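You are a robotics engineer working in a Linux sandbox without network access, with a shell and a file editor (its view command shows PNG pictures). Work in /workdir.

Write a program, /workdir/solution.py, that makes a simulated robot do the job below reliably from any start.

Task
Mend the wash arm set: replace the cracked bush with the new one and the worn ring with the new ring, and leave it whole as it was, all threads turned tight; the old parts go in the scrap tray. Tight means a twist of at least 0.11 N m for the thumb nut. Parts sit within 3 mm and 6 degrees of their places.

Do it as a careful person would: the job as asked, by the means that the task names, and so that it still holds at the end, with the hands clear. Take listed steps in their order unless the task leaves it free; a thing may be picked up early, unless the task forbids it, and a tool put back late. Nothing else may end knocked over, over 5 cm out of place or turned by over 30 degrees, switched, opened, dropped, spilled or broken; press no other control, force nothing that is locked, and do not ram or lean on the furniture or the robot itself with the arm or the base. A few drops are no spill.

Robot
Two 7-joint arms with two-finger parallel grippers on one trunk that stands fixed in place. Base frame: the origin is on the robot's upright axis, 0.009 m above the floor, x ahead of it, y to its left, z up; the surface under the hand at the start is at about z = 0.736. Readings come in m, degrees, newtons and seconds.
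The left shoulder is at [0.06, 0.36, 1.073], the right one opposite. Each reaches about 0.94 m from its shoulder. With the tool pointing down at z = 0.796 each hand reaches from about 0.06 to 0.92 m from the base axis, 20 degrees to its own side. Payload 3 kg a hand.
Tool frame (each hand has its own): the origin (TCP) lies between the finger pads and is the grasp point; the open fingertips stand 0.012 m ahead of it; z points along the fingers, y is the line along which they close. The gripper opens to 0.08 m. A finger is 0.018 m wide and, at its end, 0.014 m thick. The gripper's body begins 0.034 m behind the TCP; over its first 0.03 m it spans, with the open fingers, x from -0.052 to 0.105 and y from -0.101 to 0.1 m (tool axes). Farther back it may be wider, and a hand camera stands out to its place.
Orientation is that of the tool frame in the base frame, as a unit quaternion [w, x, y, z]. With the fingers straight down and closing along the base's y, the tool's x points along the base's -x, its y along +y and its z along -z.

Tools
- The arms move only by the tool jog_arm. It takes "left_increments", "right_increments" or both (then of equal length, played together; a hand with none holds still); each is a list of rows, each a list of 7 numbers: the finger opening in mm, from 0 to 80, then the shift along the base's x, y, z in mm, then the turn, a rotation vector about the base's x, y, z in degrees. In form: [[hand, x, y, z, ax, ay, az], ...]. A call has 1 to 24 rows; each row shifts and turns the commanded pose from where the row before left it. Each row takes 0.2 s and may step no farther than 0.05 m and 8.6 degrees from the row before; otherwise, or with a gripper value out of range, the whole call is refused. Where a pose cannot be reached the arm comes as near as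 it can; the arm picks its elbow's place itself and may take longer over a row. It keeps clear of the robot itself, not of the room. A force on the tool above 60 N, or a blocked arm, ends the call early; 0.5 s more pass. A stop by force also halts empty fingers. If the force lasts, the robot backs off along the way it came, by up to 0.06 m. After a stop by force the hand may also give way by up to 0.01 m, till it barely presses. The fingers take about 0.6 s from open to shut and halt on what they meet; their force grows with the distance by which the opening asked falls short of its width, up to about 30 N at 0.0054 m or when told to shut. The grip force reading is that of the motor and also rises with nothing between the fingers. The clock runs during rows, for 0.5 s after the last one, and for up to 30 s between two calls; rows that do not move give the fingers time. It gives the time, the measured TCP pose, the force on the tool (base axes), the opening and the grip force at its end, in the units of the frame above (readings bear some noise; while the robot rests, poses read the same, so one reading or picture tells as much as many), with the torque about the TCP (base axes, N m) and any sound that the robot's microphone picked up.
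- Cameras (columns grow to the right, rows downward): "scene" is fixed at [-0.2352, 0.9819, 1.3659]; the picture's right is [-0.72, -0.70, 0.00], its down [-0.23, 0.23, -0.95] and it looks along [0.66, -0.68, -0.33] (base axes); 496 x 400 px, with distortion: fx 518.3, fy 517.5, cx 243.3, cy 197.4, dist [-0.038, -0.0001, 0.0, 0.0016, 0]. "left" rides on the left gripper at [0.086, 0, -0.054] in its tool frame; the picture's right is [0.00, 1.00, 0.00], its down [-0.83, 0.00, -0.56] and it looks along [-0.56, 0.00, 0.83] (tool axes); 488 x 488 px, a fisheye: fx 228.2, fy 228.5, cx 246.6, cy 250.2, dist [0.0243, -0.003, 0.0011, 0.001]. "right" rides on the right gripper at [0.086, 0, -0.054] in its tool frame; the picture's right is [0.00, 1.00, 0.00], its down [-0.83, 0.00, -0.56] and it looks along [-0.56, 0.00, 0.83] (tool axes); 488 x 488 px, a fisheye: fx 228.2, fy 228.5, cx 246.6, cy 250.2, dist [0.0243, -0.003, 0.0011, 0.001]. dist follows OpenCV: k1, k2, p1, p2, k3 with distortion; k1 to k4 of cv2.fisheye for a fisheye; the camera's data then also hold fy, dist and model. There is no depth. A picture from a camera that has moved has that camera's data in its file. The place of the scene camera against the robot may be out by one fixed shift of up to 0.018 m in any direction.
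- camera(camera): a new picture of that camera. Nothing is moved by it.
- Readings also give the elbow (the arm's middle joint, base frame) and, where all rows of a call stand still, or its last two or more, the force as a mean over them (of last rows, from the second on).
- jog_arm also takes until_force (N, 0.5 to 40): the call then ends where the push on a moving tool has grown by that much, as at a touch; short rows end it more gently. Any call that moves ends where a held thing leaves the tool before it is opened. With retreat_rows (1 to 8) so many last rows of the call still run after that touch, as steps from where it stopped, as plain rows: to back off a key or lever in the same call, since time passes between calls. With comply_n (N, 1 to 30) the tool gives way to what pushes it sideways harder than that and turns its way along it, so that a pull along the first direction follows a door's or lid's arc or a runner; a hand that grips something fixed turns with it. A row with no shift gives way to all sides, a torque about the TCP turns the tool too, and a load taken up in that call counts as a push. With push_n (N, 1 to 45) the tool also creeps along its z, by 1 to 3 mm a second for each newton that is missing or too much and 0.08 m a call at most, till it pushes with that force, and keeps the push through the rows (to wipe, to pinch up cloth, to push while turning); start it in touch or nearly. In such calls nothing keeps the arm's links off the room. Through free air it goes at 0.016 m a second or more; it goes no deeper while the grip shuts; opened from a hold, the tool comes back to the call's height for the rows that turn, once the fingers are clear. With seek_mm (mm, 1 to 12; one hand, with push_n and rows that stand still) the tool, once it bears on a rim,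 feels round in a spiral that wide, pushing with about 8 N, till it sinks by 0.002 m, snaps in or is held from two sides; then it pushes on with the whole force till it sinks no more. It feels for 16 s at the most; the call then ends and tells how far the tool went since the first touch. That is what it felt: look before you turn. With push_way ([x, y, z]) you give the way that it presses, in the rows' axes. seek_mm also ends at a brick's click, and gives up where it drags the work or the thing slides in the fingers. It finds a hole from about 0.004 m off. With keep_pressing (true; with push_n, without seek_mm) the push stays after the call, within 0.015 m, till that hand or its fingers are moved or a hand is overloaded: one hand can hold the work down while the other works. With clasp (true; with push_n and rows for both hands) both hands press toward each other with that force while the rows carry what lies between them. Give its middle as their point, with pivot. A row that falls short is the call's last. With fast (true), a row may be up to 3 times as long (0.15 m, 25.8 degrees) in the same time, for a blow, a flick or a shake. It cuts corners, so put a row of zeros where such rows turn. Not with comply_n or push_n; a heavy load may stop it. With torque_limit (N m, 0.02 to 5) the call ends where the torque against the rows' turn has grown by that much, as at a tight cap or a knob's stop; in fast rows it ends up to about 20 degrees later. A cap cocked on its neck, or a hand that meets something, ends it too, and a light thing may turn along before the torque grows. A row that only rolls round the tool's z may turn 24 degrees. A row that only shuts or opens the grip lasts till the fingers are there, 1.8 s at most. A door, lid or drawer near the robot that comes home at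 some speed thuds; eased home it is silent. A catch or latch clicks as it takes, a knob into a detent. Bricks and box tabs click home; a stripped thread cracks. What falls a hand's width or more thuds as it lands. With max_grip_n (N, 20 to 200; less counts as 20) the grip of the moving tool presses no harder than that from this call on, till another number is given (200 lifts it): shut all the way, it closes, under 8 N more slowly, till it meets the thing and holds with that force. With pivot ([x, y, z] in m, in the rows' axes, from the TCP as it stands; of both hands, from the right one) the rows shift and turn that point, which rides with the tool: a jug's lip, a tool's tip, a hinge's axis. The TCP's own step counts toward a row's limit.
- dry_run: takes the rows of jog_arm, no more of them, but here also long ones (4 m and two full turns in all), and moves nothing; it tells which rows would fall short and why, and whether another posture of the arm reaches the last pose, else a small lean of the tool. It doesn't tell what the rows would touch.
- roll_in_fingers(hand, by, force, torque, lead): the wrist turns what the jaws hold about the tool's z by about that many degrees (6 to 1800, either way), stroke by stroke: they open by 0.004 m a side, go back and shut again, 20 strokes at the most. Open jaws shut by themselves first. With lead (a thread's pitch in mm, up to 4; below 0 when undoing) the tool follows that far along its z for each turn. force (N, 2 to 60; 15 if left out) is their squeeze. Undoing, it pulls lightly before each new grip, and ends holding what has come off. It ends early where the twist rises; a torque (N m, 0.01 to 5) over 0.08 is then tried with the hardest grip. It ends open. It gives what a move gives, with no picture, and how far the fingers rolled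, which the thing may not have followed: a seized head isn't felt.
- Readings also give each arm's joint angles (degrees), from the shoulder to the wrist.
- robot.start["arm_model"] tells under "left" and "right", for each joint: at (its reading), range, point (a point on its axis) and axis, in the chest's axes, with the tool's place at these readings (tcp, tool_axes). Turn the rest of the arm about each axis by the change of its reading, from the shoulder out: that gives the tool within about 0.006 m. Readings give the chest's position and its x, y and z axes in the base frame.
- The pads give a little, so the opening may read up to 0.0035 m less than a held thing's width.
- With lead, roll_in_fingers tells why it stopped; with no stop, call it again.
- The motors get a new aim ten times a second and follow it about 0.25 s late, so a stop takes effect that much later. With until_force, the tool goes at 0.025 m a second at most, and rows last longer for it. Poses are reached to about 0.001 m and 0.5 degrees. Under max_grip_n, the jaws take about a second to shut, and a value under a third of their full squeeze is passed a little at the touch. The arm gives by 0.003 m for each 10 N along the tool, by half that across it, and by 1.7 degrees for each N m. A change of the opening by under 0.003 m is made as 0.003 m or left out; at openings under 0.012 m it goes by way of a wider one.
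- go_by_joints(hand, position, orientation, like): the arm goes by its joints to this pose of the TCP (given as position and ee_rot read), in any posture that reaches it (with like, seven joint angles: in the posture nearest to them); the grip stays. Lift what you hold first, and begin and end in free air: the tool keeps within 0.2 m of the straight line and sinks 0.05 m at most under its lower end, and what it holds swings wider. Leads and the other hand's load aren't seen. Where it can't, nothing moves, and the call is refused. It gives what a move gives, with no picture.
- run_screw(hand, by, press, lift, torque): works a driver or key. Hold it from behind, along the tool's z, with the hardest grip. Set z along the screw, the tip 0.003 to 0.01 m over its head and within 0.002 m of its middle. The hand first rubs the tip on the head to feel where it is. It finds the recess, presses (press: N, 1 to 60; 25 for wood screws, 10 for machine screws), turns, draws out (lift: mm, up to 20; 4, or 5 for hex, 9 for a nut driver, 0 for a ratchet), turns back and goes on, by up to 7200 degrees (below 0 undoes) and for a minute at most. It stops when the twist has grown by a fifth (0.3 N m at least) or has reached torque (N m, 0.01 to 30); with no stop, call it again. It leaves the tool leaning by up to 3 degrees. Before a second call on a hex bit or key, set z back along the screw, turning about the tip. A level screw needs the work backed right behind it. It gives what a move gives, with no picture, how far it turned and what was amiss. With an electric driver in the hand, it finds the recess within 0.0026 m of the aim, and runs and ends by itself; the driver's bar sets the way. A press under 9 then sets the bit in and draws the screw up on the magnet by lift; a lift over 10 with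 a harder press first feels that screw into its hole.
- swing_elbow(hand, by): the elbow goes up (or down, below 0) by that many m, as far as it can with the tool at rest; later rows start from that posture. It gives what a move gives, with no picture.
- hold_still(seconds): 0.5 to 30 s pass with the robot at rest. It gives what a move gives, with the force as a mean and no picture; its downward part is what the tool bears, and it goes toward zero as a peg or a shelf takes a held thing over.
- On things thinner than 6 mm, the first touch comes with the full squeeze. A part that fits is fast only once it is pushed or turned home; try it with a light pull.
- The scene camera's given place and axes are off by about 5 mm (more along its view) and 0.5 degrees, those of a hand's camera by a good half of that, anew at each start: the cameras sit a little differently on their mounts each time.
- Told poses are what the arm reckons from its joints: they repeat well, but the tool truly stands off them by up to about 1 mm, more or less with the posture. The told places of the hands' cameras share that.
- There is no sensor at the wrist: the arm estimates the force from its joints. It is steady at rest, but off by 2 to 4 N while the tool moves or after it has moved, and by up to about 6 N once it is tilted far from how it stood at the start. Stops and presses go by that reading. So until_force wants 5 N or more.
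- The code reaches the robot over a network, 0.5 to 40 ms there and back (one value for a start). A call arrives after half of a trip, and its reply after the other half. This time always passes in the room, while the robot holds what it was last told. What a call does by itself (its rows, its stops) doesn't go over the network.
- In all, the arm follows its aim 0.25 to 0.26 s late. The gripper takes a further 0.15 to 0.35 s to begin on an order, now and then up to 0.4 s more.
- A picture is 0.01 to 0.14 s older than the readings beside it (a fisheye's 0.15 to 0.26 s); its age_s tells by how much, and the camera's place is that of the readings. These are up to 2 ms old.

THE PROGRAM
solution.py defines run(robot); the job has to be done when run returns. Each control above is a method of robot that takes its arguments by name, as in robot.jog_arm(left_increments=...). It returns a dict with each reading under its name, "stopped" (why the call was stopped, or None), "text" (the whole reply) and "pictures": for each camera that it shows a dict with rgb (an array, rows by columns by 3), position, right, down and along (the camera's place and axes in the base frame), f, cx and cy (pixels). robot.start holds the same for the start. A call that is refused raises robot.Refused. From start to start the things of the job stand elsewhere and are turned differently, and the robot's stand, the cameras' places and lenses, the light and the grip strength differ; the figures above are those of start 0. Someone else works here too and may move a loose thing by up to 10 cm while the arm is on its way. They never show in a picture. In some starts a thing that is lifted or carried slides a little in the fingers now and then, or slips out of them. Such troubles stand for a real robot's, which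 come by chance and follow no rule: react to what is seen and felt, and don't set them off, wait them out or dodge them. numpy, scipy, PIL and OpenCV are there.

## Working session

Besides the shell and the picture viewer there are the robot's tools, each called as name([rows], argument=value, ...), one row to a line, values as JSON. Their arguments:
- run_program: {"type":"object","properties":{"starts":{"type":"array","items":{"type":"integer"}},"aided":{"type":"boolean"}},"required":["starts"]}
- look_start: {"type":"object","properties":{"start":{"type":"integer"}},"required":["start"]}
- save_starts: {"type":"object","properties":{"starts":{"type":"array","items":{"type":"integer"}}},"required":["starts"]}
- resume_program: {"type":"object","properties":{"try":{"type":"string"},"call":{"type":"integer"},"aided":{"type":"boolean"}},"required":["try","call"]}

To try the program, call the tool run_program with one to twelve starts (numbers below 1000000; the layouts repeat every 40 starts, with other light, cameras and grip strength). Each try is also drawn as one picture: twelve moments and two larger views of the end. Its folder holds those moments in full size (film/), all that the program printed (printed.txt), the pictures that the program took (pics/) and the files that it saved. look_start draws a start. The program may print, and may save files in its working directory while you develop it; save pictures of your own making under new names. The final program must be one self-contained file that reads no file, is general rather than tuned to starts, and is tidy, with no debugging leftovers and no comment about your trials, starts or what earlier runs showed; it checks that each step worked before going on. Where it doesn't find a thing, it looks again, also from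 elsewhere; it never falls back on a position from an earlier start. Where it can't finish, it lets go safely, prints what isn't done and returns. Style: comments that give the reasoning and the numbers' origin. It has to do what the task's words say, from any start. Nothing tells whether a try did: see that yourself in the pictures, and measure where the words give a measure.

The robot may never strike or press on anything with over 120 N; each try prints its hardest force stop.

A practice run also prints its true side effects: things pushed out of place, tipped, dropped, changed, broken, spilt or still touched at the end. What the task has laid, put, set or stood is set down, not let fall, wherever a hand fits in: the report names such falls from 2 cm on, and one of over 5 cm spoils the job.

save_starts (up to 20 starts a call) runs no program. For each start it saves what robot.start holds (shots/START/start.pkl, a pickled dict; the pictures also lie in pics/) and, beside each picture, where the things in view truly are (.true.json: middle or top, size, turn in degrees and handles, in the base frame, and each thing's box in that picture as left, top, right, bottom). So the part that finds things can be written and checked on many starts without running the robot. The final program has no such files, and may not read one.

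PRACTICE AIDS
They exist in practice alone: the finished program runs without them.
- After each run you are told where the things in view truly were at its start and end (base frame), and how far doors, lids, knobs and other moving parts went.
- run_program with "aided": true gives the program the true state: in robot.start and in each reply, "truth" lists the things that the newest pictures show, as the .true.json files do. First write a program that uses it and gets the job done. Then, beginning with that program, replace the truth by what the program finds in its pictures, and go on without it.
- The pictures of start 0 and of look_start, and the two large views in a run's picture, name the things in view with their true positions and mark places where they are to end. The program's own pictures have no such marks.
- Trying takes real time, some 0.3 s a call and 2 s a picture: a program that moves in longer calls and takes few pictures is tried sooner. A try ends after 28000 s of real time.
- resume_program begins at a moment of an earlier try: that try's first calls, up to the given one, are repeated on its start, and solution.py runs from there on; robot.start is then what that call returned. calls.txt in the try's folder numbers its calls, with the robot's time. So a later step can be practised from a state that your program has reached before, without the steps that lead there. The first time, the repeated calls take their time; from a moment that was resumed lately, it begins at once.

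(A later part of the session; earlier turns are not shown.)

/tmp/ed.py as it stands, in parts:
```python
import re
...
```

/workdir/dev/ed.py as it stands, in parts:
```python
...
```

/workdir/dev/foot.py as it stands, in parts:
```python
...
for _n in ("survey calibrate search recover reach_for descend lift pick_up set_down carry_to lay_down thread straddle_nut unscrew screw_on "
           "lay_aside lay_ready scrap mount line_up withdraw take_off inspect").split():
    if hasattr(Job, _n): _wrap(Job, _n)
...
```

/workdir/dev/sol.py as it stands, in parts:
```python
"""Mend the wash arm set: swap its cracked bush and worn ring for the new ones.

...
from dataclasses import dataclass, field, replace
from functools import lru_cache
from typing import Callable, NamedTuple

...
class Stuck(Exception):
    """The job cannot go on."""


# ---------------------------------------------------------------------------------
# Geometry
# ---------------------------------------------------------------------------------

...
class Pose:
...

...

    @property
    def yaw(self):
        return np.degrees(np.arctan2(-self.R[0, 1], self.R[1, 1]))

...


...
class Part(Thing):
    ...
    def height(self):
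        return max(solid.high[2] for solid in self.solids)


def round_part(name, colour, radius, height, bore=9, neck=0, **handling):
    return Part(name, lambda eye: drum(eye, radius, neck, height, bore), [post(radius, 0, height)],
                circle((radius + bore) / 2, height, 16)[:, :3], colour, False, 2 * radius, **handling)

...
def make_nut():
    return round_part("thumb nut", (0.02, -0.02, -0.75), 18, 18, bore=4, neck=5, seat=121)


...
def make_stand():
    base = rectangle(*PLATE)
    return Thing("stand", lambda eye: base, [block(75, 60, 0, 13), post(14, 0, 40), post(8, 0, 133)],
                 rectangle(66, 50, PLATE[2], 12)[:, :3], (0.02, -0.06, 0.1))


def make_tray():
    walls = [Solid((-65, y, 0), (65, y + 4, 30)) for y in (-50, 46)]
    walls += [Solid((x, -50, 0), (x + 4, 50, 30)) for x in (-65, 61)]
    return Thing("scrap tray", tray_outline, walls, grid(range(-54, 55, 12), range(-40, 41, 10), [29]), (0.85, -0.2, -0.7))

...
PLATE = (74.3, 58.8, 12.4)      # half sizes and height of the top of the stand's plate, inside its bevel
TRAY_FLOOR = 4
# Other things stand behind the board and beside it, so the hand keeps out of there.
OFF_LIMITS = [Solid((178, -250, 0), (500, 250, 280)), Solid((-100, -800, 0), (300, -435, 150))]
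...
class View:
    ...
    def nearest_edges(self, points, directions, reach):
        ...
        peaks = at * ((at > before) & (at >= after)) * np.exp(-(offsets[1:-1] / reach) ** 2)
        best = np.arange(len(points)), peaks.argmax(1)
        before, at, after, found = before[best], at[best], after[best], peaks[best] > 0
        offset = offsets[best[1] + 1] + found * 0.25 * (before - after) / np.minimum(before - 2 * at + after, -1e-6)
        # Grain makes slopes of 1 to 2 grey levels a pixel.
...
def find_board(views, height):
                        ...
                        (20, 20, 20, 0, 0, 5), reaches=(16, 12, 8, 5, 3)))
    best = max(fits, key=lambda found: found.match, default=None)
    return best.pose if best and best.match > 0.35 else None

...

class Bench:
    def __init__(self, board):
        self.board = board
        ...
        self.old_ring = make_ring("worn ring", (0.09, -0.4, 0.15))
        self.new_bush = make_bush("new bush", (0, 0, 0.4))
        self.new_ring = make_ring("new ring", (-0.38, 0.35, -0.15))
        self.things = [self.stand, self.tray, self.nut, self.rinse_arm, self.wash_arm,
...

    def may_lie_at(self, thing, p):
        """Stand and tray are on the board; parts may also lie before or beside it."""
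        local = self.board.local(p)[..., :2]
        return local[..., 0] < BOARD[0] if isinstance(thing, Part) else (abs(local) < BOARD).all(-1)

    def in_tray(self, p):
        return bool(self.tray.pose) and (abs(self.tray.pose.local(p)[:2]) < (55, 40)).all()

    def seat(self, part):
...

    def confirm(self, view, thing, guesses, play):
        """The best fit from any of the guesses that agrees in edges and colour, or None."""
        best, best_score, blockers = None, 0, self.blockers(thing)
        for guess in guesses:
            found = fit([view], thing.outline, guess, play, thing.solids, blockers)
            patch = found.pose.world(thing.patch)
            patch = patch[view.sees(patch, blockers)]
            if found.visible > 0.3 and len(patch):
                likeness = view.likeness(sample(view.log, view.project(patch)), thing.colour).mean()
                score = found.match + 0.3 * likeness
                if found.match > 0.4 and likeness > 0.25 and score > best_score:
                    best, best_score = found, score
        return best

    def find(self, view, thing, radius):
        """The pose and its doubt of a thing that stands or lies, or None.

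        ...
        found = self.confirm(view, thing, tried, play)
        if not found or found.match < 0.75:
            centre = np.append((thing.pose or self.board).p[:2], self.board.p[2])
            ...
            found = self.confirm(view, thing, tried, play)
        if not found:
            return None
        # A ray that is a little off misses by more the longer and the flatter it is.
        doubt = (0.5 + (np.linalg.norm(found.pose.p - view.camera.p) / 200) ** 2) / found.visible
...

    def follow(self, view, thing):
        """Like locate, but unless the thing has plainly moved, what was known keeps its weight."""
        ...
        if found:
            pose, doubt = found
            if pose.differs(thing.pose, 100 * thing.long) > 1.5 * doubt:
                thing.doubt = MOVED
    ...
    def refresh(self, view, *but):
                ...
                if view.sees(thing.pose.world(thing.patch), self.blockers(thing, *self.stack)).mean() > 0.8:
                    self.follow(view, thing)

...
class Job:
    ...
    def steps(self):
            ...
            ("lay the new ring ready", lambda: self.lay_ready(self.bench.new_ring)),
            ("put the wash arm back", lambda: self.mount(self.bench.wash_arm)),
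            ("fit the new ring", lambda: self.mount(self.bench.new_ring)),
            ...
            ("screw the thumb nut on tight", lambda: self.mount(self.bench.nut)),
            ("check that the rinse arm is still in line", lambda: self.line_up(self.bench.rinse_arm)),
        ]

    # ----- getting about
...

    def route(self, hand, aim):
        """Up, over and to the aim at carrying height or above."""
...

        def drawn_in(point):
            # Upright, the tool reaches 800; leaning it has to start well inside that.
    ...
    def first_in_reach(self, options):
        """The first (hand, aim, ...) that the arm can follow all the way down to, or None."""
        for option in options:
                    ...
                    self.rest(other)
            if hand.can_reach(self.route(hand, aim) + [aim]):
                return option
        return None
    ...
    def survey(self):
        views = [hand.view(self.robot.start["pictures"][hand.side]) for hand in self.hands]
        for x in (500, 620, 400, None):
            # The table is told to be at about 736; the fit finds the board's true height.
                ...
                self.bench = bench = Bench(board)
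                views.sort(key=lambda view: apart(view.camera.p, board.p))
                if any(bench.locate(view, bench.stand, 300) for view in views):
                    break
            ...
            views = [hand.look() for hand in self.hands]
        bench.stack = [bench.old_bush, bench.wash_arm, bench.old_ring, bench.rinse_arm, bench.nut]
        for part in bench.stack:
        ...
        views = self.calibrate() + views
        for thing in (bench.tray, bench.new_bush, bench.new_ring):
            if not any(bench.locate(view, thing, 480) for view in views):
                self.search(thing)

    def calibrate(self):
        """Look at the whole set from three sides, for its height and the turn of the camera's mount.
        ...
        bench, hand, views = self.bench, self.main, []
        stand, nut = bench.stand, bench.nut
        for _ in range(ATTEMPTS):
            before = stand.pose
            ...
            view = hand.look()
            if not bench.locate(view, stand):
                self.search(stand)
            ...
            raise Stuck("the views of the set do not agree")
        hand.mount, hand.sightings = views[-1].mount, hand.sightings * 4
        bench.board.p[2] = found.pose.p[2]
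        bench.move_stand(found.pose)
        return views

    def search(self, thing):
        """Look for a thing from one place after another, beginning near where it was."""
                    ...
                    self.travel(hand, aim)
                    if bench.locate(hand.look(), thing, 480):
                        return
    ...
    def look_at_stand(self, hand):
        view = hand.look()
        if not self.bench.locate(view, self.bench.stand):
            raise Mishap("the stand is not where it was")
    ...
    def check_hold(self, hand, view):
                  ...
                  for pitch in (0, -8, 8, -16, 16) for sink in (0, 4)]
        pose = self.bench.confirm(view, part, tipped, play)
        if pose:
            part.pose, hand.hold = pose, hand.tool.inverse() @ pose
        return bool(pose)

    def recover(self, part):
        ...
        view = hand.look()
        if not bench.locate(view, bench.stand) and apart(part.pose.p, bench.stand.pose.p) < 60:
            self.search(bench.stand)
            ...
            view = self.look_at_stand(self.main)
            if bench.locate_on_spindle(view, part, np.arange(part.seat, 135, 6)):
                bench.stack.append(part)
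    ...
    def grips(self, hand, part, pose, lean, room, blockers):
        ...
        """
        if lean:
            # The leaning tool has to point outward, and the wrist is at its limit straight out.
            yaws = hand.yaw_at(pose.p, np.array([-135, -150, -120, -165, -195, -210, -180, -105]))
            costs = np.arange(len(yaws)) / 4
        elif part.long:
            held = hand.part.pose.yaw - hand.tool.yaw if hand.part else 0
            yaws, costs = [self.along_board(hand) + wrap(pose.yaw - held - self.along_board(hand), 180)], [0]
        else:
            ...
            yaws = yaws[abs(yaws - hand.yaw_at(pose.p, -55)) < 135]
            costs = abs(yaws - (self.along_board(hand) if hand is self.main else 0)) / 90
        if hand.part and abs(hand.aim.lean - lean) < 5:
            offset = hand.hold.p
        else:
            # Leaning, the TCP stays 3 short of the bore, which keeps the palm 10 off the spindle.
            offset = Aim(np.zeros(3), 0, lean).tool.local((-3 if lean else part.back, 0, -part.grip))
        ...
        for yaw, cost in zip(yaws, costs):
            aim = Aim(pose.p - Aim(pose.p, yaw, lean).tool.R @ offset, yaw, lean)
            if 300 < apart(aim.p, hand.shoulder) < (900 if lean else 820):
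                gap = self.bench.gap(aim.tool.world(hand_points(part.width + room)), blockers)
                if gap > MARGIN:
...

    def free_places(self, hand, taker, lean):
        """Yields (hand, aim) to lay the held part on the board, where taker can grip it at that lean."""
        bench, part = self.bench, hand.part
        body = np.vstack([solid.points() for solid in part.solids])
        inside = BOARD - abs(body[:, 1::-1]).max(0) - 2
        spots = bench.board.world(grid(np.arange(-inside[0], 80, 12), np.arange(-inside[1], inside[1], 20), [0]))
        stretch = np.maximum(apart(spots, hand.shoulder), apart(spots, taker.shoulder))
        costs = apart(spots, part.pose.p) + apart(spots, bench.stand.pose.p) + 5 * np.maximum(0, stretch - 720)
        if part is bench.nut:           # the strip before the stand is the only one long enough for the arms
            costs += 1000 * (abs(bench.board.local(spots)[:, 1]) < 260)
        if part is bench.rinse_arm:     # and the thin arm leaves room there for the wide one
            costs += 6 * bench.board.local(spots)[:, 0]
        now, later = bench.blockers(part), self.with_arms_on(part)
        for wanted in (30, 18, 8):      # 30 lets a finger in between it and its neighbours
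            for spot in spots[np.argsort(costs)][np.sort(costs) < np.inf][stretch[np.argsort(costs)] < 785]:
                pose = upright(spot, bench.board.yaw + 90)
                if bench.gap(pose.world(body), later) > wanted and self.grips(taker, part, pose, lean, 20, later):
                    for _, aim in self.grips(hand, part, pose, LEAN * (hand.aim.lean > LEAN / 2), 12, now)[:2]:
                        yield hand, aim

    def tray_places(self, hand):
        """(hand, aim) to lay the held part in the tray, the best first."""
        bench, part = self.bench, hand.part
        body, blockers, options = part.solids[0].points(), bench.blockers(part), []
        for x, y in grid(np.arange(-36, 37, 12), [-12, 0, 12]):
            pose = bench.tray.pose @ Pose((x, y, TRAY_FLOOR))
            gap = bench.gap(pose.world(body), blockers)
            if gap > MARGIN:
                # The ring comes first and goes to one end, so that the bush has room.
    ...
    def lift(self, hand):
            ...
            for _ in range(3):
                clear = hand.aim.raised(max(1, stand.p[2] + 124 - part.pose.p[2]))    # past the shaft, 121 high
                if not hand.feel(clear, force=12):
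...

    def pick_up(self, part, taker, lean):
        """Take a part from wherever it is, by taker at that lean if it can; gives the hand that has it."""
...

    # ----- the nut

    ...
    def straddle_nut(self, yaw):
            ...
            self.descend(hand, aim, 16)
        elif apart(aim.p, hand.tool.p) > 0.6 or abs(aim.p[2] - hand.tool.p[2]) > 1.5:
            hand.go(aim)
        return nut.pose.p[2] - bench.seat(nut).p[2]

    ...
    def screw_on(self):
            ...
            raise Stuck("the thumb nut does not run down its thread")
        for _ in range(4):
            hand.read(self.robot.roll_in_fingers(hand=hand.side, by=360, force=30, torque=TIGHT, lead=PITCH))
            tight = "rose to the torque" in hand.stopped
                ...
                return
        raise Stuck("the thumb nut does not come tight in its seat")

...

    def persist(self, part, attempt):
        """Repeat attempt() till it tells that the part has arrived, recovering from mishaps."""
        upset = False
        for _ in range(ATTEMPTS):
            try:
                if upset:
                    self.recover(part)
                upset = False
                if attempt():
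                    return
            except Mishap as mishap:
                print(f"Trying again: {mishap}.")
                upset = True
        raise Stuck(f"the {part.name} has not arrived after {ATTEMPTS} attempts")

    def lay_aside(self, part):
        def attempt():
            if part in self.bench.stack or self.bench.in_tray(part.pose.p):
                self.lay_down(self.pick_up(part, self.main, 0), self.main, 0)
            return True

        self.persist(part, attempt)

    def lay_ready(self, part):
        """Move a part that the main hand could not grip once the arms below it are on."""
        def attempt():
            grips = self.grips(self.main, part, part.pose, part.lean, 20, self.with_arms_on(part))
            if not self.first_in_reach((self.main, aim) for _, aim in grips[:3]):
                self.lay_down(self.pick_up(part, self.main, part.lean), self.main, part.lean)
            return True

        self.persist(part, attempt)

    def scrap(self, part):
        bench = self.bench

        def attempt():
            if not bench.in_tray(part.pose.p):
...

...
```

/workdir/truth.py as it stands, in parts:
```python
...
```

```bash
cd /workdir/dev && cat > /tmp/e2.py <<'E'
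exec(open('/workdir/dev/ed.py').read())
rep('''    @property
    def aim(self):''','''    def aim_at(self, p, offset, yaw, lean=0):
        """The aim that brings the point offset, in tool axes, to p."""
        rough = Aim(p - Aim(p, yaw, lean).tool.R @ offset, yaw, lean)
        return replace(rough, p=p - self.posed(rough).R @ offset)

    @property
    def aim(self):''')
rep('''            ("check that the rinse arm is still in line", lambda: self.line_up(self.bench.rinse_arm)),
''','''            ("check that the rinse arm is still in line", lambda: self.line_up(self.bench.rinse_arm)),
            ("check that the old parts are still in the tray", self.check_tray),
''')
between('    def route(self, hand, aim):','        def drawn_in','''    def route(self, hand, aim, start=None):
        """Up, over and to the aim at carrying height or above."""
        start, aim = start or hand.aim, aim.at(max(aim.p[2], self.carry))
        route = [start.at(self.carry)] if start.p[2] < self.carry - 3 else []

''')
rep('''            if hand.can_reach(self.route(hand, aim) + [aim]):
''','''            back = self.route(hand, replace(aim, lean=0), aim)[:-1]
            if hand.can_reach(self.route(hand, aim) + [aim] + back):
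''')
rep("that the arm can follow all the way down to, or None","that the arm can go down to and come back from, or None")
rep('''        hand.mount, hand.sightings = views[-1].mount, hand.sightings * 4
        bench.board.p[2] = found.pose.p[2]
        bench.move_stand(found.pose)
''','''        hand.mount, hand.calibrated = views[-1].mount, True
        bench.board.p[2], stand.doubt = found.pose.p[2], 1.5
        bench.place(stand, found.pose)
''')
rep("        if not self.bench.locate(view, self.bench.stand):","        if not self.bench.follow(view, self.bench.stand):")
rep('''        pose = self.bench.confirm(view, part, tipped, play)
        if pose:
            part.pose, hand.hold = pose, hand.tool.inverse() @ pose
        return bool(pose)
''','''        found = self.bench.confirm(view, part, tipped, play)
        if found:
            part.pose, hand.hold = found.pose, hand.tool.inverse() @ found.pose
        return bool(found)
''')
rep("        if not bench.locate(view, bench.stand) and apart(","        if not bench.follow(view, bench.stand) and apart(")
between('''        if lean:
            # The leaning''','        elif part.long:','''        if lean:
            # The wrist stays on the inner side of the arm's line, or its joints would flip over.
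            # They have most room where it is about 690 from the shoulder.
            yaws = hand.yaw_at(pose.p, np.arange(-170, -25, 10))
            costs = [abs(apart(Aim(pose.p, yaw, lean).tool.world((0, 0, -WRIST)), hand.shoulder) - 690) / 60
                     for yaw in yaws]
''')
rep('''            costs = abs(yaws - (self.along_board(hand) if hand is self.main else 0)) / 90
''','''            costs = abs(yaws - (self.along_board(hand) if hand is self.main else 0)) / 90
            beyond, out = self.bench.overhang(pose.p)
            if -3 < beyond < 50:      # at the board's edge the jaws had better close along it
                costs += 6 * abs(np.sin(np.radians(yaws) - np.arctan2(out[1], out[0])))
''')
rep("            aim = Aim(pose.p - Aim(pose.p, yaw, lean).tool.R @ offset, yaw, lean)\n","            aim = hand.aim_at(pose.p, offset, yaw, lean)\n")
rep("self.bench.gap(aim.tool.world(hand_points(","self.bench.gap(hand.posed(aim).world(hand_points(")
between('    def free_places(','    def tray_places','''    def free_places(self, hand, taker, lean):
        """Yields (hand, aim) to lay the held part down where taker can grip it at that lean."""
        bench, part = self.bench, hand.part
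        inside = BOARD - abs(part.points[:, 1::-1]).max(0) - 2
        before_board = -BOARD[0] - np.arange(50, 130, 15)       # with room for a finger in between
        local = grid([*before_board, *np.arange(-inside[0], 80, 12)], np.arange(-inside[1], inside[1], 20), [0])
        spots = bench.board.world(local)
        stretch = np.maximum(apart(spots, hand.shoulder), apart(spots, taker.shoulder))
        costs = apart(spots, part.pose.p) + apart(spots, bench.stand.pose.p) + 5 * np.maximum(0, stretch - 720)
        if not part.long:               # small parts show better on the green, and stand firmer off its edge
            costs += 1000 * (local[:, 0] < -BOARD[0]) + 100 * (local[:, 0] < 12 - inside[0])
        if part is bench.nut:           # the strip before the stand is the only one long enough for the arms
            costs += 1000 * (abs(local[:, 1]) < 260)
        now, later = bench.blockers(part), self.with_arms_on(part)
        for wanted in (30, 18, 8):      # 30 lets a finger in between it and its neighbours
            for index in np.argsort(costs):
                pose = bench.grounded(part, upright(spots[index], bench.board.yaw + 90))
                if stretch[index] < 785 and bench.gap(pose.world(part.points), later) > wanted:
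                    if self.grips(taker, part, pose, lean, 20, later):
                        for _, aim in self.grips(hand, part, pose, hand.aim.lean, 12, now)[:2]:
                            yield hand, aim

''')
rep('''        return max(solid.high[2] for solid in self.solids)
''','''        return max(solid.high[2] for solid in self.solids)

    @cached_property
    def points(self):
        return np.vstack([solid.points() for solid in self.solids])
''')
rep("from functools import lru_cache","from functools import cached_property, lru_cache")
rep('''        body, blockers, options = part.solids[0].points(), bench.blockers(part), []
''','''        blockers, options = bench.blockers(part), []
''')
rep("            gap = bench.gap(pose.world(body), blockers)\n","            gap = bench.gap(pose.world(part.points), blockers)\n")
between('    def pick_up(self, part, taker, lean):','    # ----- the nut','''    def best_grip(self, part, taker, lean):
        """(hand, aim, room) for a lying part, by taker at that lean if that will do; or None."""
        other, blockers = self.hands[taker is self.hands[0]], self.bench.blockers(part)
        ways = [(taker, lean if part.pose.tilt < 8 else 0), (taker, 0), (other, 0), (taker, LEAN), (other, LEAN)]
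        return self.first_in_reach(
            (hand, aim, room) for hand, lean in dict.fromkeys(ways) if not (lean and part.long) for room in (20, 10)
            for _, aim in self.grips(hand, part, part.pose, lean, room, blockers)[:5])

    def pick_up(self, part, taker, lean):
        """Take a part from wherever it is; gives the hand that has it."""
        bench = self.bench
        if part in bench.stack:
            if part is bench.nut:
                self.unscrew()
            else:
                self.reach_for(part)
                self.main.grasp(part)
            bench.stack.remove(part)
            self.lift(self.main)
            return self.main

        option = self.best_grip(part, taker, lean)
        if not option:
            raise Buried(f"neither hand can get at the {part.name}")
        hand, aim, room = option
        hand.jaws = part.width + room
        self.travel(hand, aim)
        for height in (None, CLOSE_LOOK):
            if height:
                hand.go(aim.raised(height), step=30)
            view, before = hand.look(), part.pose
            if not height:
                bench.refresh(view, part)
            if not bench.locate(view, part) or apart(before.p, part.pose.p) > 15:
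                raise Mishap(f"the {part.name} is not where it was")
            if part.pose.tilt < 5 and abs(part.pose.p[2] - bench.floor(part.pose.p)) < 2:
                flat = bench.grounded(part, part.pose)
                found = bench.confirm(view, part, [flat], (3, 3, 0.3, 0, 0, 3 * part.long))
                part.pose = found.pose if found else flat
            aims = [new for _, new in self.grips(hand, part, part.pose, aim.lean, room, bench.blockers(part))]
            aim = next((new for new in aims if abs(new.yaw - aim.yaw) < 5), None)
            if not aim:
                raise Mishap(f"the way to the {part.name} has changed")
        self.descend(hand, aim, part.height + 2)
        hand.grasp(part)
        self.lift(hand)
        return hand

    def set_down(self, hand, aim, room):
        """Lower the held part till it stands, and let go."""
        part = hand.part
        sag = part.pose.p[2] - part.pose.world(part.points)[:, 2].min()
        hand.go(aim.raised(14 + sag), step=30)
        for _ in range(2):      # the first stop may come from the force estimate's own error
            if hand.feel(aim.raised(-8)) and hand.tool.p[2] < aim.p[2] + 4 + sag:
                break
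        else:
            raise Mishap(f"the {part.name} did not come to stand at the height expected")
        hand.release(room)
        part.pose = self.bench.grounded(part, part.pose)
        hand.go(aim.at(self.carry))
        if not self.bench.locate(hand.look(), part):
            raise Mishap(f"the {part.name} is not where it was laid")

    def carry_to(self, hand, places, room):
        """Set the held part down at the first of places(); tells whether any was in reach."""
        bench, part = self.bench, hand.part
        for _ in range(ATTEMPTS):
            option = self.first_in_reach(islice(places(), 30))
            if not option:
                return False
            self.travel(hand, option[1])
            view, floor = hand.look(), bench.floor(part.pose.p)
            self.check_hold(hand, view)
            bench.refresh(view, part)
            aim = hand.aim.raised(floor - part.pose.p[2])
            points = hand.posed(aim).world(np.vstack([hand.hold.world(part.points), hand_points(part.width + room)]))
            if floor == bench.floor(part.pose.p) and bench.gap(points, bench.blockers(part)) > MARGIN / 2:
                self.set_down(hand, aim, room)
                return True
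        raise Stuck("things do not stay in their places")

    def lay_down(self, hand, taker, lean):
        if not self.carry_to(hand, lambda: self.free_places(hand, taker, lean), 12):
            raise Stuck(f"there is no room to lay the {hand.part.name} down")

    def thread(self, part):
        """Lower the held part over the spindle till it bears; tells whether its hold allowed that."""
        bench, hand = self.bench, self.main
        # The nut bears on the start of its thread, 8 over its seat.
        foot = part.seat + 8 * (part is bench.nut)

        def aims():
            pose = bench.stand.pose @ Pose(foot * UP)
            if part is bench.nut:
                return [hand.aim_at(pose.p, hand.hold.p, self.stroke_ends()[1])]
            return self.spindle_grips(part, pose)

        def height():
            return part.pose.p[2] - bench.board.p[2]

        for _ in range(4):
            option = self.first_in_reach((hand, aim) for aim in aims())
            if not option:
                raise Stuck("the spindle is out of reach")
            # From right above, the wash arm's blade would hide the stand.
            planned, aside = option[1], bench.board.R @ (-60 * bool(part.back), 0, 0)
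            self.travel(hand, replace(planned, p=planned.p + aside))
            if not self.check_hold(hand, self.look_at_stand(hand)) or part.pose.tilt > 5:
                return False
            aim = min(aims(), key=lambda aim: abs(aim.yaw - planned.yaw), default=None)
            if not aim or apart(planned.p, aim.p) > 10:
                continue
            hand.go(aim.at(self.carry), aim.raised(STUD + 4 - foot), step=25)
            hand.feel(aim.raised(-3))
            if foot + 2.5 < height() < SHAFT + 3:
                hand.seek()
                hand.feel(hand.aim.raised(foot - 3 - height()))
            if height() < foot + 2.5:
                return True
            self.lift(hand)
        return False

''')
rep("from typing import","from itertools import islice\nfrom typing import")
rep('''    """The job cannot go on."""
''','''    """The job cannot go on."""


class Buried(Stuck):
    """A part lies where no hand can grip it."""
''')
rep('''TRAY_FLOOR = 4
''','''SHAFT, STUD = 121, 133          # heights at which the spindle's shaft and its thread end
TRAY_FLOOR = 4
''')
rep("post(8, 0, 133)","post(8, 0, STUD)")
rep("neck=5, seat=121)","neck=5, seat=SHAFT)")
rep("stand.p[2] + 124 - part.pose.p[2]))    # past the shaft, 121 high","stand.p[2] + SHAFT + 3 - part.pose.p[2]))")
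rep("np.arange(part.seat, 135, 6)","np.arange(part.seat, STUD + 2, 6)")
rep('''        elif apart(aim.p, hand.tool.p) > 0.6 or abs(aim.p[2] - hand.tool.p[2]) > 1.5:
            hand.go(aim)
''','''        elif apart(aim.p, hand.aim.p) > 1.2:    # following less would walk the loose stand along, grip by grip
            hand.go(aim)
        elif abs(aim.p[2] - hand.aim.p[2]) > 1.5:
            hand.go(hand.aim.at(aim.p[2]))
''')
between('''        for _ in range(4):
            hand.read(self.robot.roll_in''','        raise Stuck("the thumb nut does not come tight','''        # It is tight when, in its seat, it has twice in a row met the torque.
        tight = 0
        for _ in range(6):
            hand.read(self.robot.roll_in_fingers(hand=hand.side, by=12 if tight else 360, torque=TIGHT, lead=PITCH))
            tight = tight + 1 if "rose to the torque" in hand.stopped else 0
            hand.set_jaws(nut.width + 12)
            hand.go(hand.aim)
            if self.straddle_nut(hand.aim.yaw) < 1.5 and tight > 1:
                return
''')
between('    def persist(self, part, attempt):','    def mount(self','''    def persist(self, part, attempt):
        """Repeat attempt() till it tells that the part has arrived, recovering from mishaps."""
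        upset = False
        for _ in range(ATTEMPTS):
            try:
                if upset:
                    self.recover(part)
                upset = False
                if attempt():
                    return
            except Mishap as mishap:
                print(f"Trying again: {mishap}.")
                upset = True
            except Buried:
                self.dig_out(part)
        raise Stuck(f"the {part.name} has not arrived after {ATTEMPTS} attempts")

    def dig_out(self, part):
        """Free a part that has come to lie under an arm: take the top one off, move it, put that back."""
        bench = self.bench
        if bench.wash_arm not in bench.stack or apart(part.pose.p, bench.stand.pose.p) > 260:
            raise Stuck(f"neither hand can get at the {part.name}")
        top = bench.stack[-1]
        self.lay_aside(top)
        self.lay_ready(part)
        self.mount(top)

    def lay_aside(self, part):
        def attempt():
            if part in self.bench.stack or part.dropped and self.best_grip(part, self.main, 0):
                self.lay_down(self.pick_up(part, self.main, 0), self.main, 0)
            return True

        self.persist(part, attempt)

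    def lay_ready(self, part):
        """Move a part that has been dropped, or that the main hand could not grip once the arms below it are on."""
        def attempt():
            grips = self.grips(self.main, part, part.pose, 0, 20, self.with_arms_on(part))
            if part.dropped or not self.first_in_reach((self.main, aim) for _, aim in grips[:3]):
                self.lay_down(self.pick_up(part, self.main, 0), self.main, 0)
            return True

        self.persist(part, attempt)

    def scrap(self, part):
        bench = self.bench

        def attempt():
            taker = min(self.hands, key=lambda hand: apart(hand.shoulder, bench.tray.pose.p))
            if not bench.in_tray(part.pose.p) or part.dropped and self.best_grip(part, taker, 0):
                hand = self.pick_up(part, taker, 0)
                # Only the upright hand fits into the tray.
                if hand.aim.lean or not self.carry_to(hand, lambda: self.tray_places(hand), 8):
                    self.lay_down(hand, taker, 0)
            return bench.in_tray(part.pose.p)

        self.persist(part, attempt)

    def check_tray(self):
        bench = self.bench
        hand = min(self.hands, key=lambda hand: apart(hand.shoulder, bench.tray.pose.p))
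        self.travel(hand, Aim(bench.tray.pose.p + bench.board.R @ (-80, 0, CARRY + 30), bench.board.yaw))
        view = hand.look()
        for thing in (bench.tray, bench.old_ring, bench.old_bush):
            if not bench.locate(view, thing):
                self.search(thing)
        self.scrap(bench.old_ring)
        self.scrap(bench.old_bush)

''')
rep("abs(hand.aim.lean - part.lean) > 5 or not self.thread","hand.aim.lean != part.lean or not self.thread")
rep("if hand.part and abs(hand.aim.lean - lean) < 5:","if hand.part and hand.aim.lean == lean:")
rep('''            ("put the wash arm back"''','''            ("lay the thumb nut ready", lambda: self.lay_ready(self.bench.nut)),
            ("put the wash arm back"''')
save()
E
python3 /tmp/e2.py && sed -i 's/"lay_aside lay_ready scrap mount line_up withdraw take_off inspect"/"lay_aside lay_ready scrap mount line_up withdraw check_tray dig_out right"/' foot.py && nproc && (for a in "0 1 2 3 4 5 6 7 8 9" "10 11 12 13 14 15 16 17 18 19" "20 21 22 23 24 25 26 27 28 29" "30 31 32 33 34 35 36 37 38 39"; do OMP_NUM_THREADS=1 python3 o1.py $a > /tmp/o1_${a%% *}.txt 2>&1 & done; wait); cat /tmp/o1_0.txt /tmp/o1_10.txt /tmp/o1_20.txt /tmp/o1_30.txt | sed -E 's/fing.*\] //'
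```

```text
2
 0 0.1 0.75/0.27 | stand v0 2.3 0.78 |  tray v0 6.7 0.67 |  bush v0 1.4 0.89 |  ring v0 2.2 0.95 5.4s
 1 0.2 0.66/0.40 | stand v0 2.7 0.66 |  tray v0 2.7 0.73 |  bush v0 2.7 0.82 |  ring v0 2.4 0.78 5.4s
 2 0.5 0.60/0.28 | stand v0 3.0 0.67 |  tray v0 1.8 0.72 |  bush v0 2.1 0.81 |  ring v0 3.0 0.89 5.4s
 3 -0.3 0.74/0.24 | stand v0 3.4 0.65 |  tray v0 3.5 0.81 |  bush v0 2.2 0.78 |  ring v0 2.3 0.94 5.5s
 4 0.3 0.67/0.27 | stand v0 2.9 0.69 |  tray v0 3.4 0.67 |  bush v0 1.0 0.76 |  ring v0 1.1 0.80 5.4s
 5 -0.3 0.71/0.35 | stand v0 0.3 0.75 |  tray v0 0.9 0.64 |  bush v0 0.5 0.82 |  ring v0 0.3 0.71 5.5s
 6 0.1 0.56/0.27 | stand v0 2.0 0.59 |  tray v0 3.6 0.83 |  bush v0 3.1 0.78 |  ring v0 2.0 0.72 5.5s
 7 0.2 0.68/0.48 | stand v0 2.9 0.69 |  tray v0 1.4 0.76 |  bush v0 4.5 0.84 |  ring v0 4.4 0.81 5.5s
 8 -0.2 0.71/0.45 | stand v0 5.8 0.72 |  bush v0 4.1 0.82 |  ring v0 2.5 0.70 5.5s
 9 -0.1 0.68 | stand v0 2.5 0.68 |  tray v0 3.6 0.85 |  bush v0 3.2 0.79 |  ring v0 3.4 0.79 5.4s
10 0.5 0.79/0.22 | stand v0 0.7 0.61 |  tray v0 2.3 0.79 |  bush v0 0.9 0.80 |  ring v0 0.4 0.85 5.4s
11 -0.3 0.81/0.46 | stand v0 2.4 0.72 |  tray v0 3.6 0.79 |  bush v0 2.7 0.75 |  ring v0 1.8 0.68 5.4s
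12 0.3 0.58/0.29 | stand v0 1.2 0.68 |  tray v0 3.4 0.70 |  bush v0 1.6 0.83 |  ring v0 3.2 0.86 5.5s
13 -0.2 0.84 | stand v0 2.0 0.61 |  tray v0 4.0 0.80 |  bush v0 2.2 0.79 |  ring v0 1.3 0.86 5.4s
14 0.3 0.75/0.26 | stand v0 5.4 0.67 |  tray v0 4.7 0.78 |  bush v0 3.8 0.79 |  ring v0 4.3 0.88 5.4s
15 0.1 0.57/0.35 | stand v0 3.6 0.58 |  tray v0 2.6 0.73 |  bush v0 6.0 0.69 |  ring v0 5.9 0.74 5.4s
16 -0.5 0.77/0.35 | stand v0 2.4 0.63 |  tray v0 3.9 0.82 |  bush v0 1.4 0.84 |  ring v0 2.6 0.86 5.4s
17 -0.0 0.79/0.36 | stand v0 4.5 0.70 |  tray v0 4.2 0.69 |  bush v0 3.9 0.74 |  ring v0 2.8 0.72 5.4s
18 0.6 0.73 | stand v0 0.1 0.71 |  tray v0 1.3 0.81 |  bush v0 1.0 0.82 |  ring v0 1.1 0.73 5.3s
19 0.2 0.66/0.33 | stand v0 4.0 0.61 |  tray v0 4.8 0.80 |  bush v0 3.7 0.77 |  ring v0 4.1 0.88 5.4s
20 0.2 0.75/0.39 | stand v0 3.2 0.63 |  tray v0 4.1 0.78 |  bush v0 1.6 0.78 |  ring v0 1.0 0.86 5.5s
21 -0.4 0.80/0.43 | stand v0 2.9 0.63 |  tray v0 5.0 0.86 |  bush v0 2.6 0.75 |  ring v0 2.1 0.88 5.5s
22 0.6 0.73/0.36 | stand v0 0.6 0.77 |  tray v0 0.9 0.72 |  bush v0 0.9 0.87 |  ring v0 0.3 0.77 5.5s
23 -0.0 0.73/0.27 | stand v0 3.2 0.63 |  tray v0 1.7 0.82 |  bush v0 2.0 0.89 |  ring v0 2.1 0.79 5.5s
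24 -0.5 0.66/0.44 | stand v0 1.2 0.71 |  tray v0 1.5 0.71 |  bush v0 0.8 0.83 |  ring v0 2.1 0.72 5.4s
25 0.1 0.85/0.29 | stand v0 2.8 0.65 |  tray v0 4.8 0.69 |  bush v0 2.6 0.75 |  ring v0 8.7 0.53 5.5s
26 0.1 0.67/0.22 | stand v0 3.2 0.65 |  tray v0 5.3 0.85 |  bush v0 1.3 0.78 |  ring v0 1.1 0.89 5.5s
27 -0.1 0.62/0.40 | stand v0 0.6 0.68 |  tray v0 0.9 0.71 |  bush v0 3.8 0.90 |  ring v0 1.1 0.82 5.4s
28 -0.0 0.65 | stand v0 6.7 0.82 |  tray v0 3.7 0.62 |  bush v0 3.7 0.79 |  ring v0 4.3 0.88 5.4s
29 0.3 0.73/0.37 | stand v0 2.3 0.67 |  tray v0 3.0 0.80 |  bush v0 2.5 0.84 |  ring v0 1.1 0.90 5.3s
30 0.0 0.74/0.31 | stand v0 3.6 0.68 |  tray v0 3.5 0.80 |  bush v0 2.2 0.75 |  ring v0 2.9 0.72 5.4s
31 -0.3 0.77/0.47 | stand v0 20.0 0.68 |  tray v0 2.0 0.72 |  bush v0 4.9 0.55 |  ring v0 2.3 0.85 5.5s
32 -0.1 0.82/0.28 | stand v0 154.8 0.56 |  tray v0 1.2 0.79 |  bush v0 1.0 0.72 |  ring v0 6.5 0.48 5.4s
33 0.5 0.57/0.40 | stand v0 4.7 0.79 |  tray v0 6.9 0.73 |  bush v0 3.3 0.90 |  ring v0 3.5 0.87 5.5s
34 -0.1 0.79/0.37 | stand v0 1.1 0.66 |  tray v0 4.0 0.83 |  bush v0 2.5 0.76 |  ring v0 0.6 0.61 5.5s
35 0.4 0.67/0.36 | stand v0 4.5 0.70 |  tray v0 3.9 0.68 |  bush v0 2.9 0.83 |  ring v0 2.5 0.89 5.5s
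36 -0.2 0.79/0.23 | stand v0 3.5 0.59 |  tray v0 5.8 0.75 |  bush v0 4.1 0.74 |  ring v0 5.2 0.66 5.6s
37 0.4 0.67/0.32 | stand v0 4.9 0.65 |  tray v0 5.8 0.78 |  bush v0 2.6 0.74 |  ring v0 1.4 0.82 5.6s
38 0.0 0.83/0.29 | stand v0 2.6 0.65 |  tray v0 3.4 0.75 |  bush v0 349.0 0.44 |  ring v0 2.0 0.80 5.5s
39 0.7 0.67/0.46 | stand v0 1.6 0.71 |  tray v0 4.0 0.85 |  bush v0 1.0 0.78 |  ring v0 1.5 0.83 5.4s
```

```bash
cd /workdir/dev && cat > o5.py <<'E'
import sys;sys.path.insert(0,'..')
from truth import *
from rec import *
class Fake:
    def __init__(s,n): s.start=start(n)
ims=[]
for s in map(int,sys.argv[1:]):
    r=Fake(s);H=[Hand(r,k) for k in('left','right')];V=[h.view(r.start['pictures'][h.side]) for h in H]
    b=find_board(V,750);B=Bench(b);V.sort(key=lambda v:apart(v.camera.p,b.p))
    for v in V:
        it=[]
        for th,rad in((B.stand,300),(B.tray,480),(B.new_bush,480),(B.new_ring,480)):
            th.pose=None if th is not B.stand or v is V[0] else th.pose
            if B.locate(v,th,rad): it.append((th.outline,th.pose,(255,255,0)))
        ims.append(overlay(v.lens['rgb'],v,it,1))
mont(ims[::2]+ims[1::2],'/tmp/a.png',len(ims)//2)
E
python3 o5.py 31 32 38
```

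```text
(no output)
```

View /tmp/a.png

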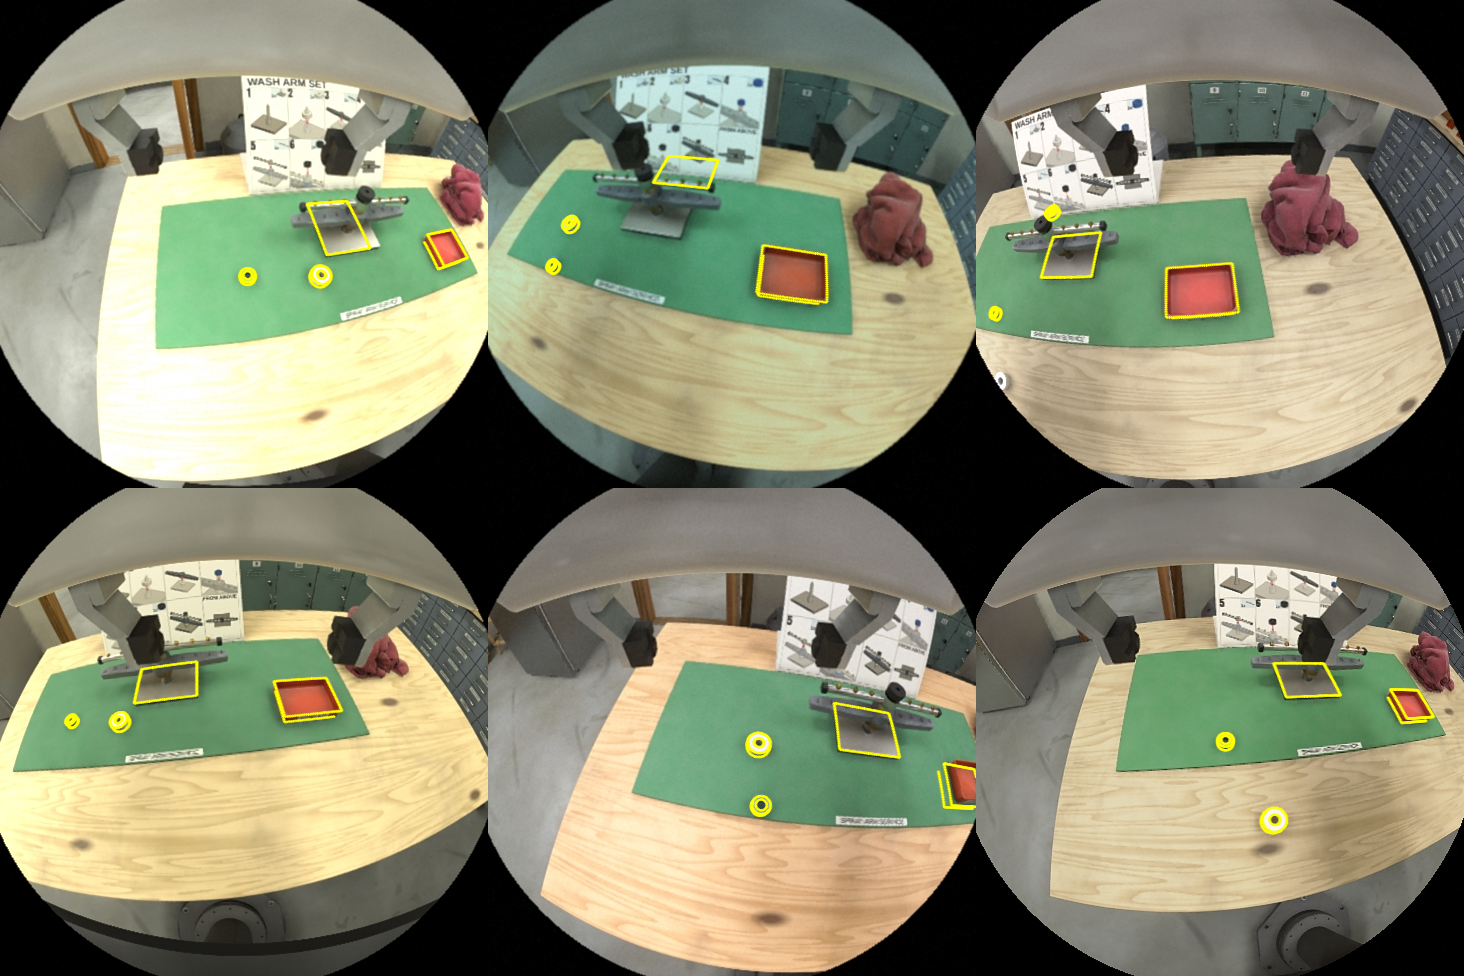

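```bash
cd /workdir/dev && cat > /tmp/e3.py <<'E'
exec(open('/workdir/dev/ed.py').read())
between('    def may_lie_at(','    def in_tray','''    def may_lie_at(self, thing, p):
        """Stand and tray are on the board or overhang its front; parts may also lie before or beside it."""
        x, y, _ = np.moveaxis(self.board.local(p), -1, 0)
        if isinstance(thing, Part):
            return x < BOARD[0] - 15
        return (-BOARD[0] - 20 < x) & (x < BOARD[0] - 45) & (abs(y) < BOARD[1])

''')
between('    def confirm(','    def find(','''    def confirm(self, view, thing, guesses, play):
        """The best Find from any of the guesses that agrees in edges and colour, or None."""
        finds, blockers = [], self.blockers(thing)
        for guess in guesses:
            pose, match, visible = fit([view], thing.outline, guess, play, thing.solids, blockers)
            patch = pose.world(thing.patch)
            patch = patch[view.sees(patch, blockers)]
            if match > 0.4 and visible > 0.3 and len(patch):
                likeness = view.likeness(sample(view.log, view.project(patch)), thing.colour).mean()
                # A ray that is a little off misses by more the longer and the flatter it is.
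                doubt = (0.5 + (np.linalg.norm(pose.p - view.camera.p) / 200) ** 2) / visible
                if likeness > 0.25:
                    finds.append(Find(match + 0.3 * (likeness - 1) + 0.2 * (visible - 1), pose, doubt))
        return best(finds)

''')
rep('''        """The pose and its doubt of a thing that stands or lies, or None.''','''        """The Find of a thing that stands or lies, or None.''')
rep("        if not found or found.match < 0.75:","        if not found or found.score < 0.68:")
between('''        if not found:
            return None
        # A ray''','    def follow','''        return found and found._replace(pose=thing.facing(found.pose, (thing.pose or found.pose).yaw))

    def locate(self, thing, *views, radius=MOVED):
        """Measure a thing anew, in the view that shows it best; tells whether it was found."""
        found = best(self.find(view, thing, radius) for view in views)
        if found:
            self.place(thing, found.pose)
            thing.doubt = found.doubt
        return bool(found)

''')
rep("    def follow(self, view, thing):","    def follow(self, thing, view):")
rep("            pose, doubt = found\n","            _, pose, doubt = found\n")
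rep("self.follow(view, thing)","self.follow(thing, view)")
rep("follow(view, self.bench.stand)","follow(self.bench.stand, view)")
rep("follow(view, bench.stand)","follow(bench.stand, view)")
rep("any(bench.locate(view, bench.stand, 300) for view in views)","bench.locate(bench.stand, *views, radius=300)")
rep("                views.sort(key=lambda view: apart(view.camera.p, board.p))\n","")
rep("any(bench.locate(view, thing, 480) for view in views)","bench.locate(thing, *views, radius=480)")
rep("bench.locate(view, stand)","bench.locate(stand, view)")
rep("bench.locate(hand.look(), thing, 480)","bench.locate(thing, hand.look(), radius=480)")
rep("bench.locate(view, part)","bench.locate(part, view)",2)
rep("bench.locate(hand.look(), part)","bench.locate(part, hand.look())")
rep("bench.locate(view, thing)","bench.locate(thing, view)")
rep('''class Bench:
''','''class Find(NamedTuple):
    score: float      # 1 if all of the thing is in view, and agrees in edges and colour
    pose: Pose
    doubt: float


def best(finds):
    return max(filter(None, finds), key=lambda found: found.score, default=None)


class Bench:
''')
rep('''    best = max(fits, key=lambda found: found.match, default=None)
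    return best.pose if best and best.match > 0.35 else None''','''    found = max(fits, key=lambda found: found.match, default=None)
    return found.pose if found and found.match > 0.35 else None''')
rep('''        best = np.arange(len(points)), peaks.argmax(1)
        before, at, after, found = before[best], at[best], after[best], peaks[best] > 0
        offset = offsets[best[1] + 1]''','''        peak = np.arange(len(points)), peaks.argmax(1)
        before, at, after, found = before[peak], at[peak], after[peak], peaks[peak] > 0
        offset = offsets[peak[1] + 1]''')
save()
E
python3 /tmp/e3.py && cat > o1.py <<'E'
"offline: start-picture perception on all saved starts"
import sys;sys.path.insert(0,'..')
from truth import *
import sol,time
from sol import *
np.set_printoptions(suppress=True,precision=1,linewidth=220)
class Fake:
    def __init__(s,n): s.start=start(n)
for s in map(int,sys.argv[1:]) if sys.argv[1:] else range(40):
    r=Fake(s);T=truth(s);H=[Hand(r,k) for k in('left','right')]
    V=[h.view(r.start['pictures'][h.side]) for h in H];o=f'{s:2d}'
    B=Bench(find_board(V,750))
    for th,n,rad in((B.stand,'cracked bush',300),(B.tray,'scrap tray',480),(B.new_bush,'new bush',480),(B.new_ring,'new ring',480)):
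        F=[B.find(v,th,rad) for v in V];f=best(F);th.pose=f and f.pose
        if n in T:
            E=[f and apart(f.pose.p,1000*np.array(T[n]['centre'])) for f in F]
            if not f or f.score<.5 or any(e and e>12 for e in E): o+=f" | {th.name} "+' '.join(f"{e:.0f}@{f.score:.2f}" if f else '-' for e,f in zip(E,F))
        if th is B.stand:
            B.stack=[B.old_bush,B.wash_arm,B.old_ring,B.rinse_arm,B.nut]
            for p in B.stack:p.pose=B.seat(p)
    if len(o)>3: print(o)
E
(OMP_NUM_THREADS=1 python3 o1.py $(seq 0 19) > /tmp/a.txt 2>&1 & OMP_NUM_THREADS=1 python3 o1.py $(seq 20 39) > /tmp/b.txt 2>&1; wait); cat /tmp/a.txt /tmp/b.txt
```

```text
 2 | stand 3@0.54 21@0.55
 5 | stand 13@0.60 0@0.56
 6 | stand 4@0.48 2@0.42
10 | stand 1@0.44 2@0.49
13 | stand 4@0.48 2@0.45 | scrap tray 16@0.40 4@0.56
21 | stand 3@0.45 2@0.49
26 | stand 3@0.49 1@0.46
31 | stand 20@0.56 1@0.63
32 | scrap tray 50@0.29 1@0.64
37 | stand 5@0.49 0@0.50
38 | new bush 1@0.79 349@0.30
```

```bash
cd /workdir/dev && cat > /tmp/e4.py <<'E'
exec(open('/workdir/dev/ed.py').read())
rep('''def make_tray():''','''def make_whole_set():
    """The stand with all on it, known by its plate and its nut."""
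    stand, nut = make_stand(), make_nut()

    def outline(eye):
        return np.vstack([stand.outline(eye), nut.outline(eye - nut.seat * UP) + (0, 0, nut.seat, 0, 0, 0)])

    return replace(stand, outline=outline, solids=[post(21, 13, 98), block(150, 19, 58, 78), block(140, 8, 98, 119)])


def make_tray():''')
rep('''                if bench.locate(bench.stand, *views, radius=300):
''','''                if bench.locate(whole, *views, radius=300):
''')
rep('''        for x in (500, 620, 400, None):''','''        whole = make_whole_set()
        for x in (500, 620, 400, None):''')
between('''        bench.stack = [bench.old_bush''','''        for thing in (bench.tray, bench.new_bush''','''        self.main = self.nearer_hand(whole)
        views += self.calibrate(whole)
        bench.stand.pose, bench.stand.doubt = whole.pose, 1.5
        bench.stack = [bench.old_bush, bench.wash_arm, bench.old_ring, bench.rinse_arm, bench.nut]
        for part in bench.stack:
            part.pose = bench.seat(part)
''')
rep("    def calibrate(self):","    def calibrate(self, whole):")
between('''        stand, nut = bench.stand, bench.nut
        for _ in range(ATTEMPTS):''','''    def search(''','''        for _ in range(ATTEMPTS):
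            before = whole.pose
            yaw = [bench.board.yaw, self.along_board(hand), hand.yaw_at(before.p, -55) - STROKE / 2][len(views)]
            ahead = 0 if views else -70
            self.travel(hand, Aim(before.p + bench.board.R @ (ahead, 0, CARRY - ahead), yaw))
            view = hand.look()
            if not bench.locate(whole, view):
                self.search(whole)
            views = views + [view] if apart(before.p, whole.pose.p) < (8 if views else 30) else []
            if len(views) == 3:
                break
        else:
            raise Stuck("the stand does not stay in its place")
        found = fit(views, whole.outline, whole.pose, (3, 3, 5, 0, 0, 2), whole.solids,
                    reaches=(10, 8, 5, 3, 2), mount_play=(0.1, 0.1, 0.1, 0.3, 0.3, 0.3))
        if found.match < 0.5 or not hand.sightings:
            raise Stuck("the views of the set do not agree")
        hand.mount, hand.calibrated = views[-1].mount, True
        whole.pose, bench.board.p[2] = found.pose, found.pose.p[2]
        return views

''')
rep('''    def route(self, hand''','''    def nearer_hand(self, thing):
        return min(self.hands, key=lambda hand: apart(hand.shoulder, thing.pose.p))

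    def route(self, hand''')
rep("min(self.hands, key=lambda hand: apart(hand.shoulder, bench.tray.pose.p))","self.nearer_hand(bench.tray)",2)
save()
E
python3 /tmp/e4.py && sed -i 's/^    B=Bench(find_board(V,750))/    B=Bench(find_board(V,750));W=make_whole_set()/; s/in((B.stand,/in((W,/; s/if th is B.stand:/if th is W:/; s/^            B.stack=/            B.stand.pose=W.pose;B.stack=/' o1.py && (OMP_NUM_THREADS=1 python3 o1.py $(seq 0 19) > /tmp/a.txt 2>&1 & OMP_NUM_THREADS=1 python3 o1.py $(seq 20 39) > /tmp/b.txt 2>&1; wait); cat /tmp/a.txt /tmp/b.txt
```

```text
13 | scrap tray 16@0.40 4@0.56
24 | stand 21@0.28 2@0.61
32 | scrap tray 50@0.29 1@0.64
38 | new bush 1@0.79 349@0.30
```

```bash
cd /workdir/dev && (OMP_NUM_THREADS=1 python3 dims.py tray '013*' | tail -2 > /tmp/a.txt & OMP_NUM_THREADS=1 python3 dims.py wash '013*' | tail -2; wait); cat /tmp/a.txt
```

```text
0.642 {'ex': 149.1, 'ez': 16.7, 'x1': 50.4, 'x2': 80.3, 'x3': 110.3, 'x4': 135.2, 'sw': 1.1, 'sz': 20.9, 'w0': 16.8, 'w1': 18.3, 'w2': 10.9, 'z0': -0.1, 'z1': 18.1, 'r': 2.2}
0.643 {'ex': 149.1, 'ez': 16.8, 'x1': 50.4, 'x2': 80.3, 'x3': 110.3, 'x4': 135.2, 'sw': 1.1, 'sz': 20.8, 'w0': 16.8, 'w1': 18.3, 'w2': 10.9, 'z0': -0.1, 'z1': 18.1, 'r': 2.2}
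0.514 {'x': 64.5, 'y': 49.2, 'z': 27.8, 'fx': 62.8, 'fy': 46.8, 'fz': 2.1}
0.522 {'x': 64.6, 'y': 49.3, 'z': 27.7, 'fx': 62.9, 'fy': 47.0, 'fz': 2.3}
```

```bash
cd /workdir/dev && cat > /tmp/v.py <<'E'
import sys; sys.path.insert(0,'/workdir/dev')
from rec import *
ims=[];lab=[]
for r in runs('013*'):
    c=[]
    for i,v in enumerate(r.views):
        t=r.truth(i,make_tray())
        if t and i>4: c.append((np.linalg.norm(1000*np.array(v['pic']['position'])-t.p),i,t))
    if not c: continue
    d,i,t=min(c,key=lambda x:x[0]); v=r.view(i); print(r.name,i,d,r.views[i]['truth']['scrap tray'], r.views[i]['snap']['board'][0][2])
    f=fit([v],tray_outline,Pose((*t.p[:2],r.views[i]['snap']['board'][0][2]),t.R),(5,5,0,0,0,5))
    ims.append(overlay(v.lens['rgb'],v,[(tray_outline,f.pose,(255,255,0))],2,crop=440)); lab.append(f'{r.name} {f.match:.2f}')
mont(ims[:6],'/tmp/a.png',3,1,lab)
E
python3 /tmp/v.py | cut -c1-260 | head -3
```

```text
013_start0 26 227.4796914012325 {'name': 'scrap tray', 'centre': [0.734, -0.295, 0.757], 'size': [0.13, 0.1, 0.03], 'yaw': -78.0, 'tilt': 0, 'foot_top_z': [0.742, 0.772], 'n': 107} 742.6488783490296
013_start1 30 213.99413543366092 {'name': 'scrap tray', 'centre': [0.596, -0.179, 0.758], 'size': [0.13, 0.1, 0.03], 'yaw': -87.0, 'tilt': 0, 'foot_top_z': [0.743, 0.773], 'n': 127} 742.9791565578178
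013_start10 30 183.49700270031664 {'name': 'scrap tray', 'centre': [0.582, -0.232, 0.767], 'size': [0.13, 0.1, 0.03], 'yaw': -94.0, 'tilt': 0, 'foot_top_z': [0.752, 0.782], 'n': 129} 752.6514557819975
```

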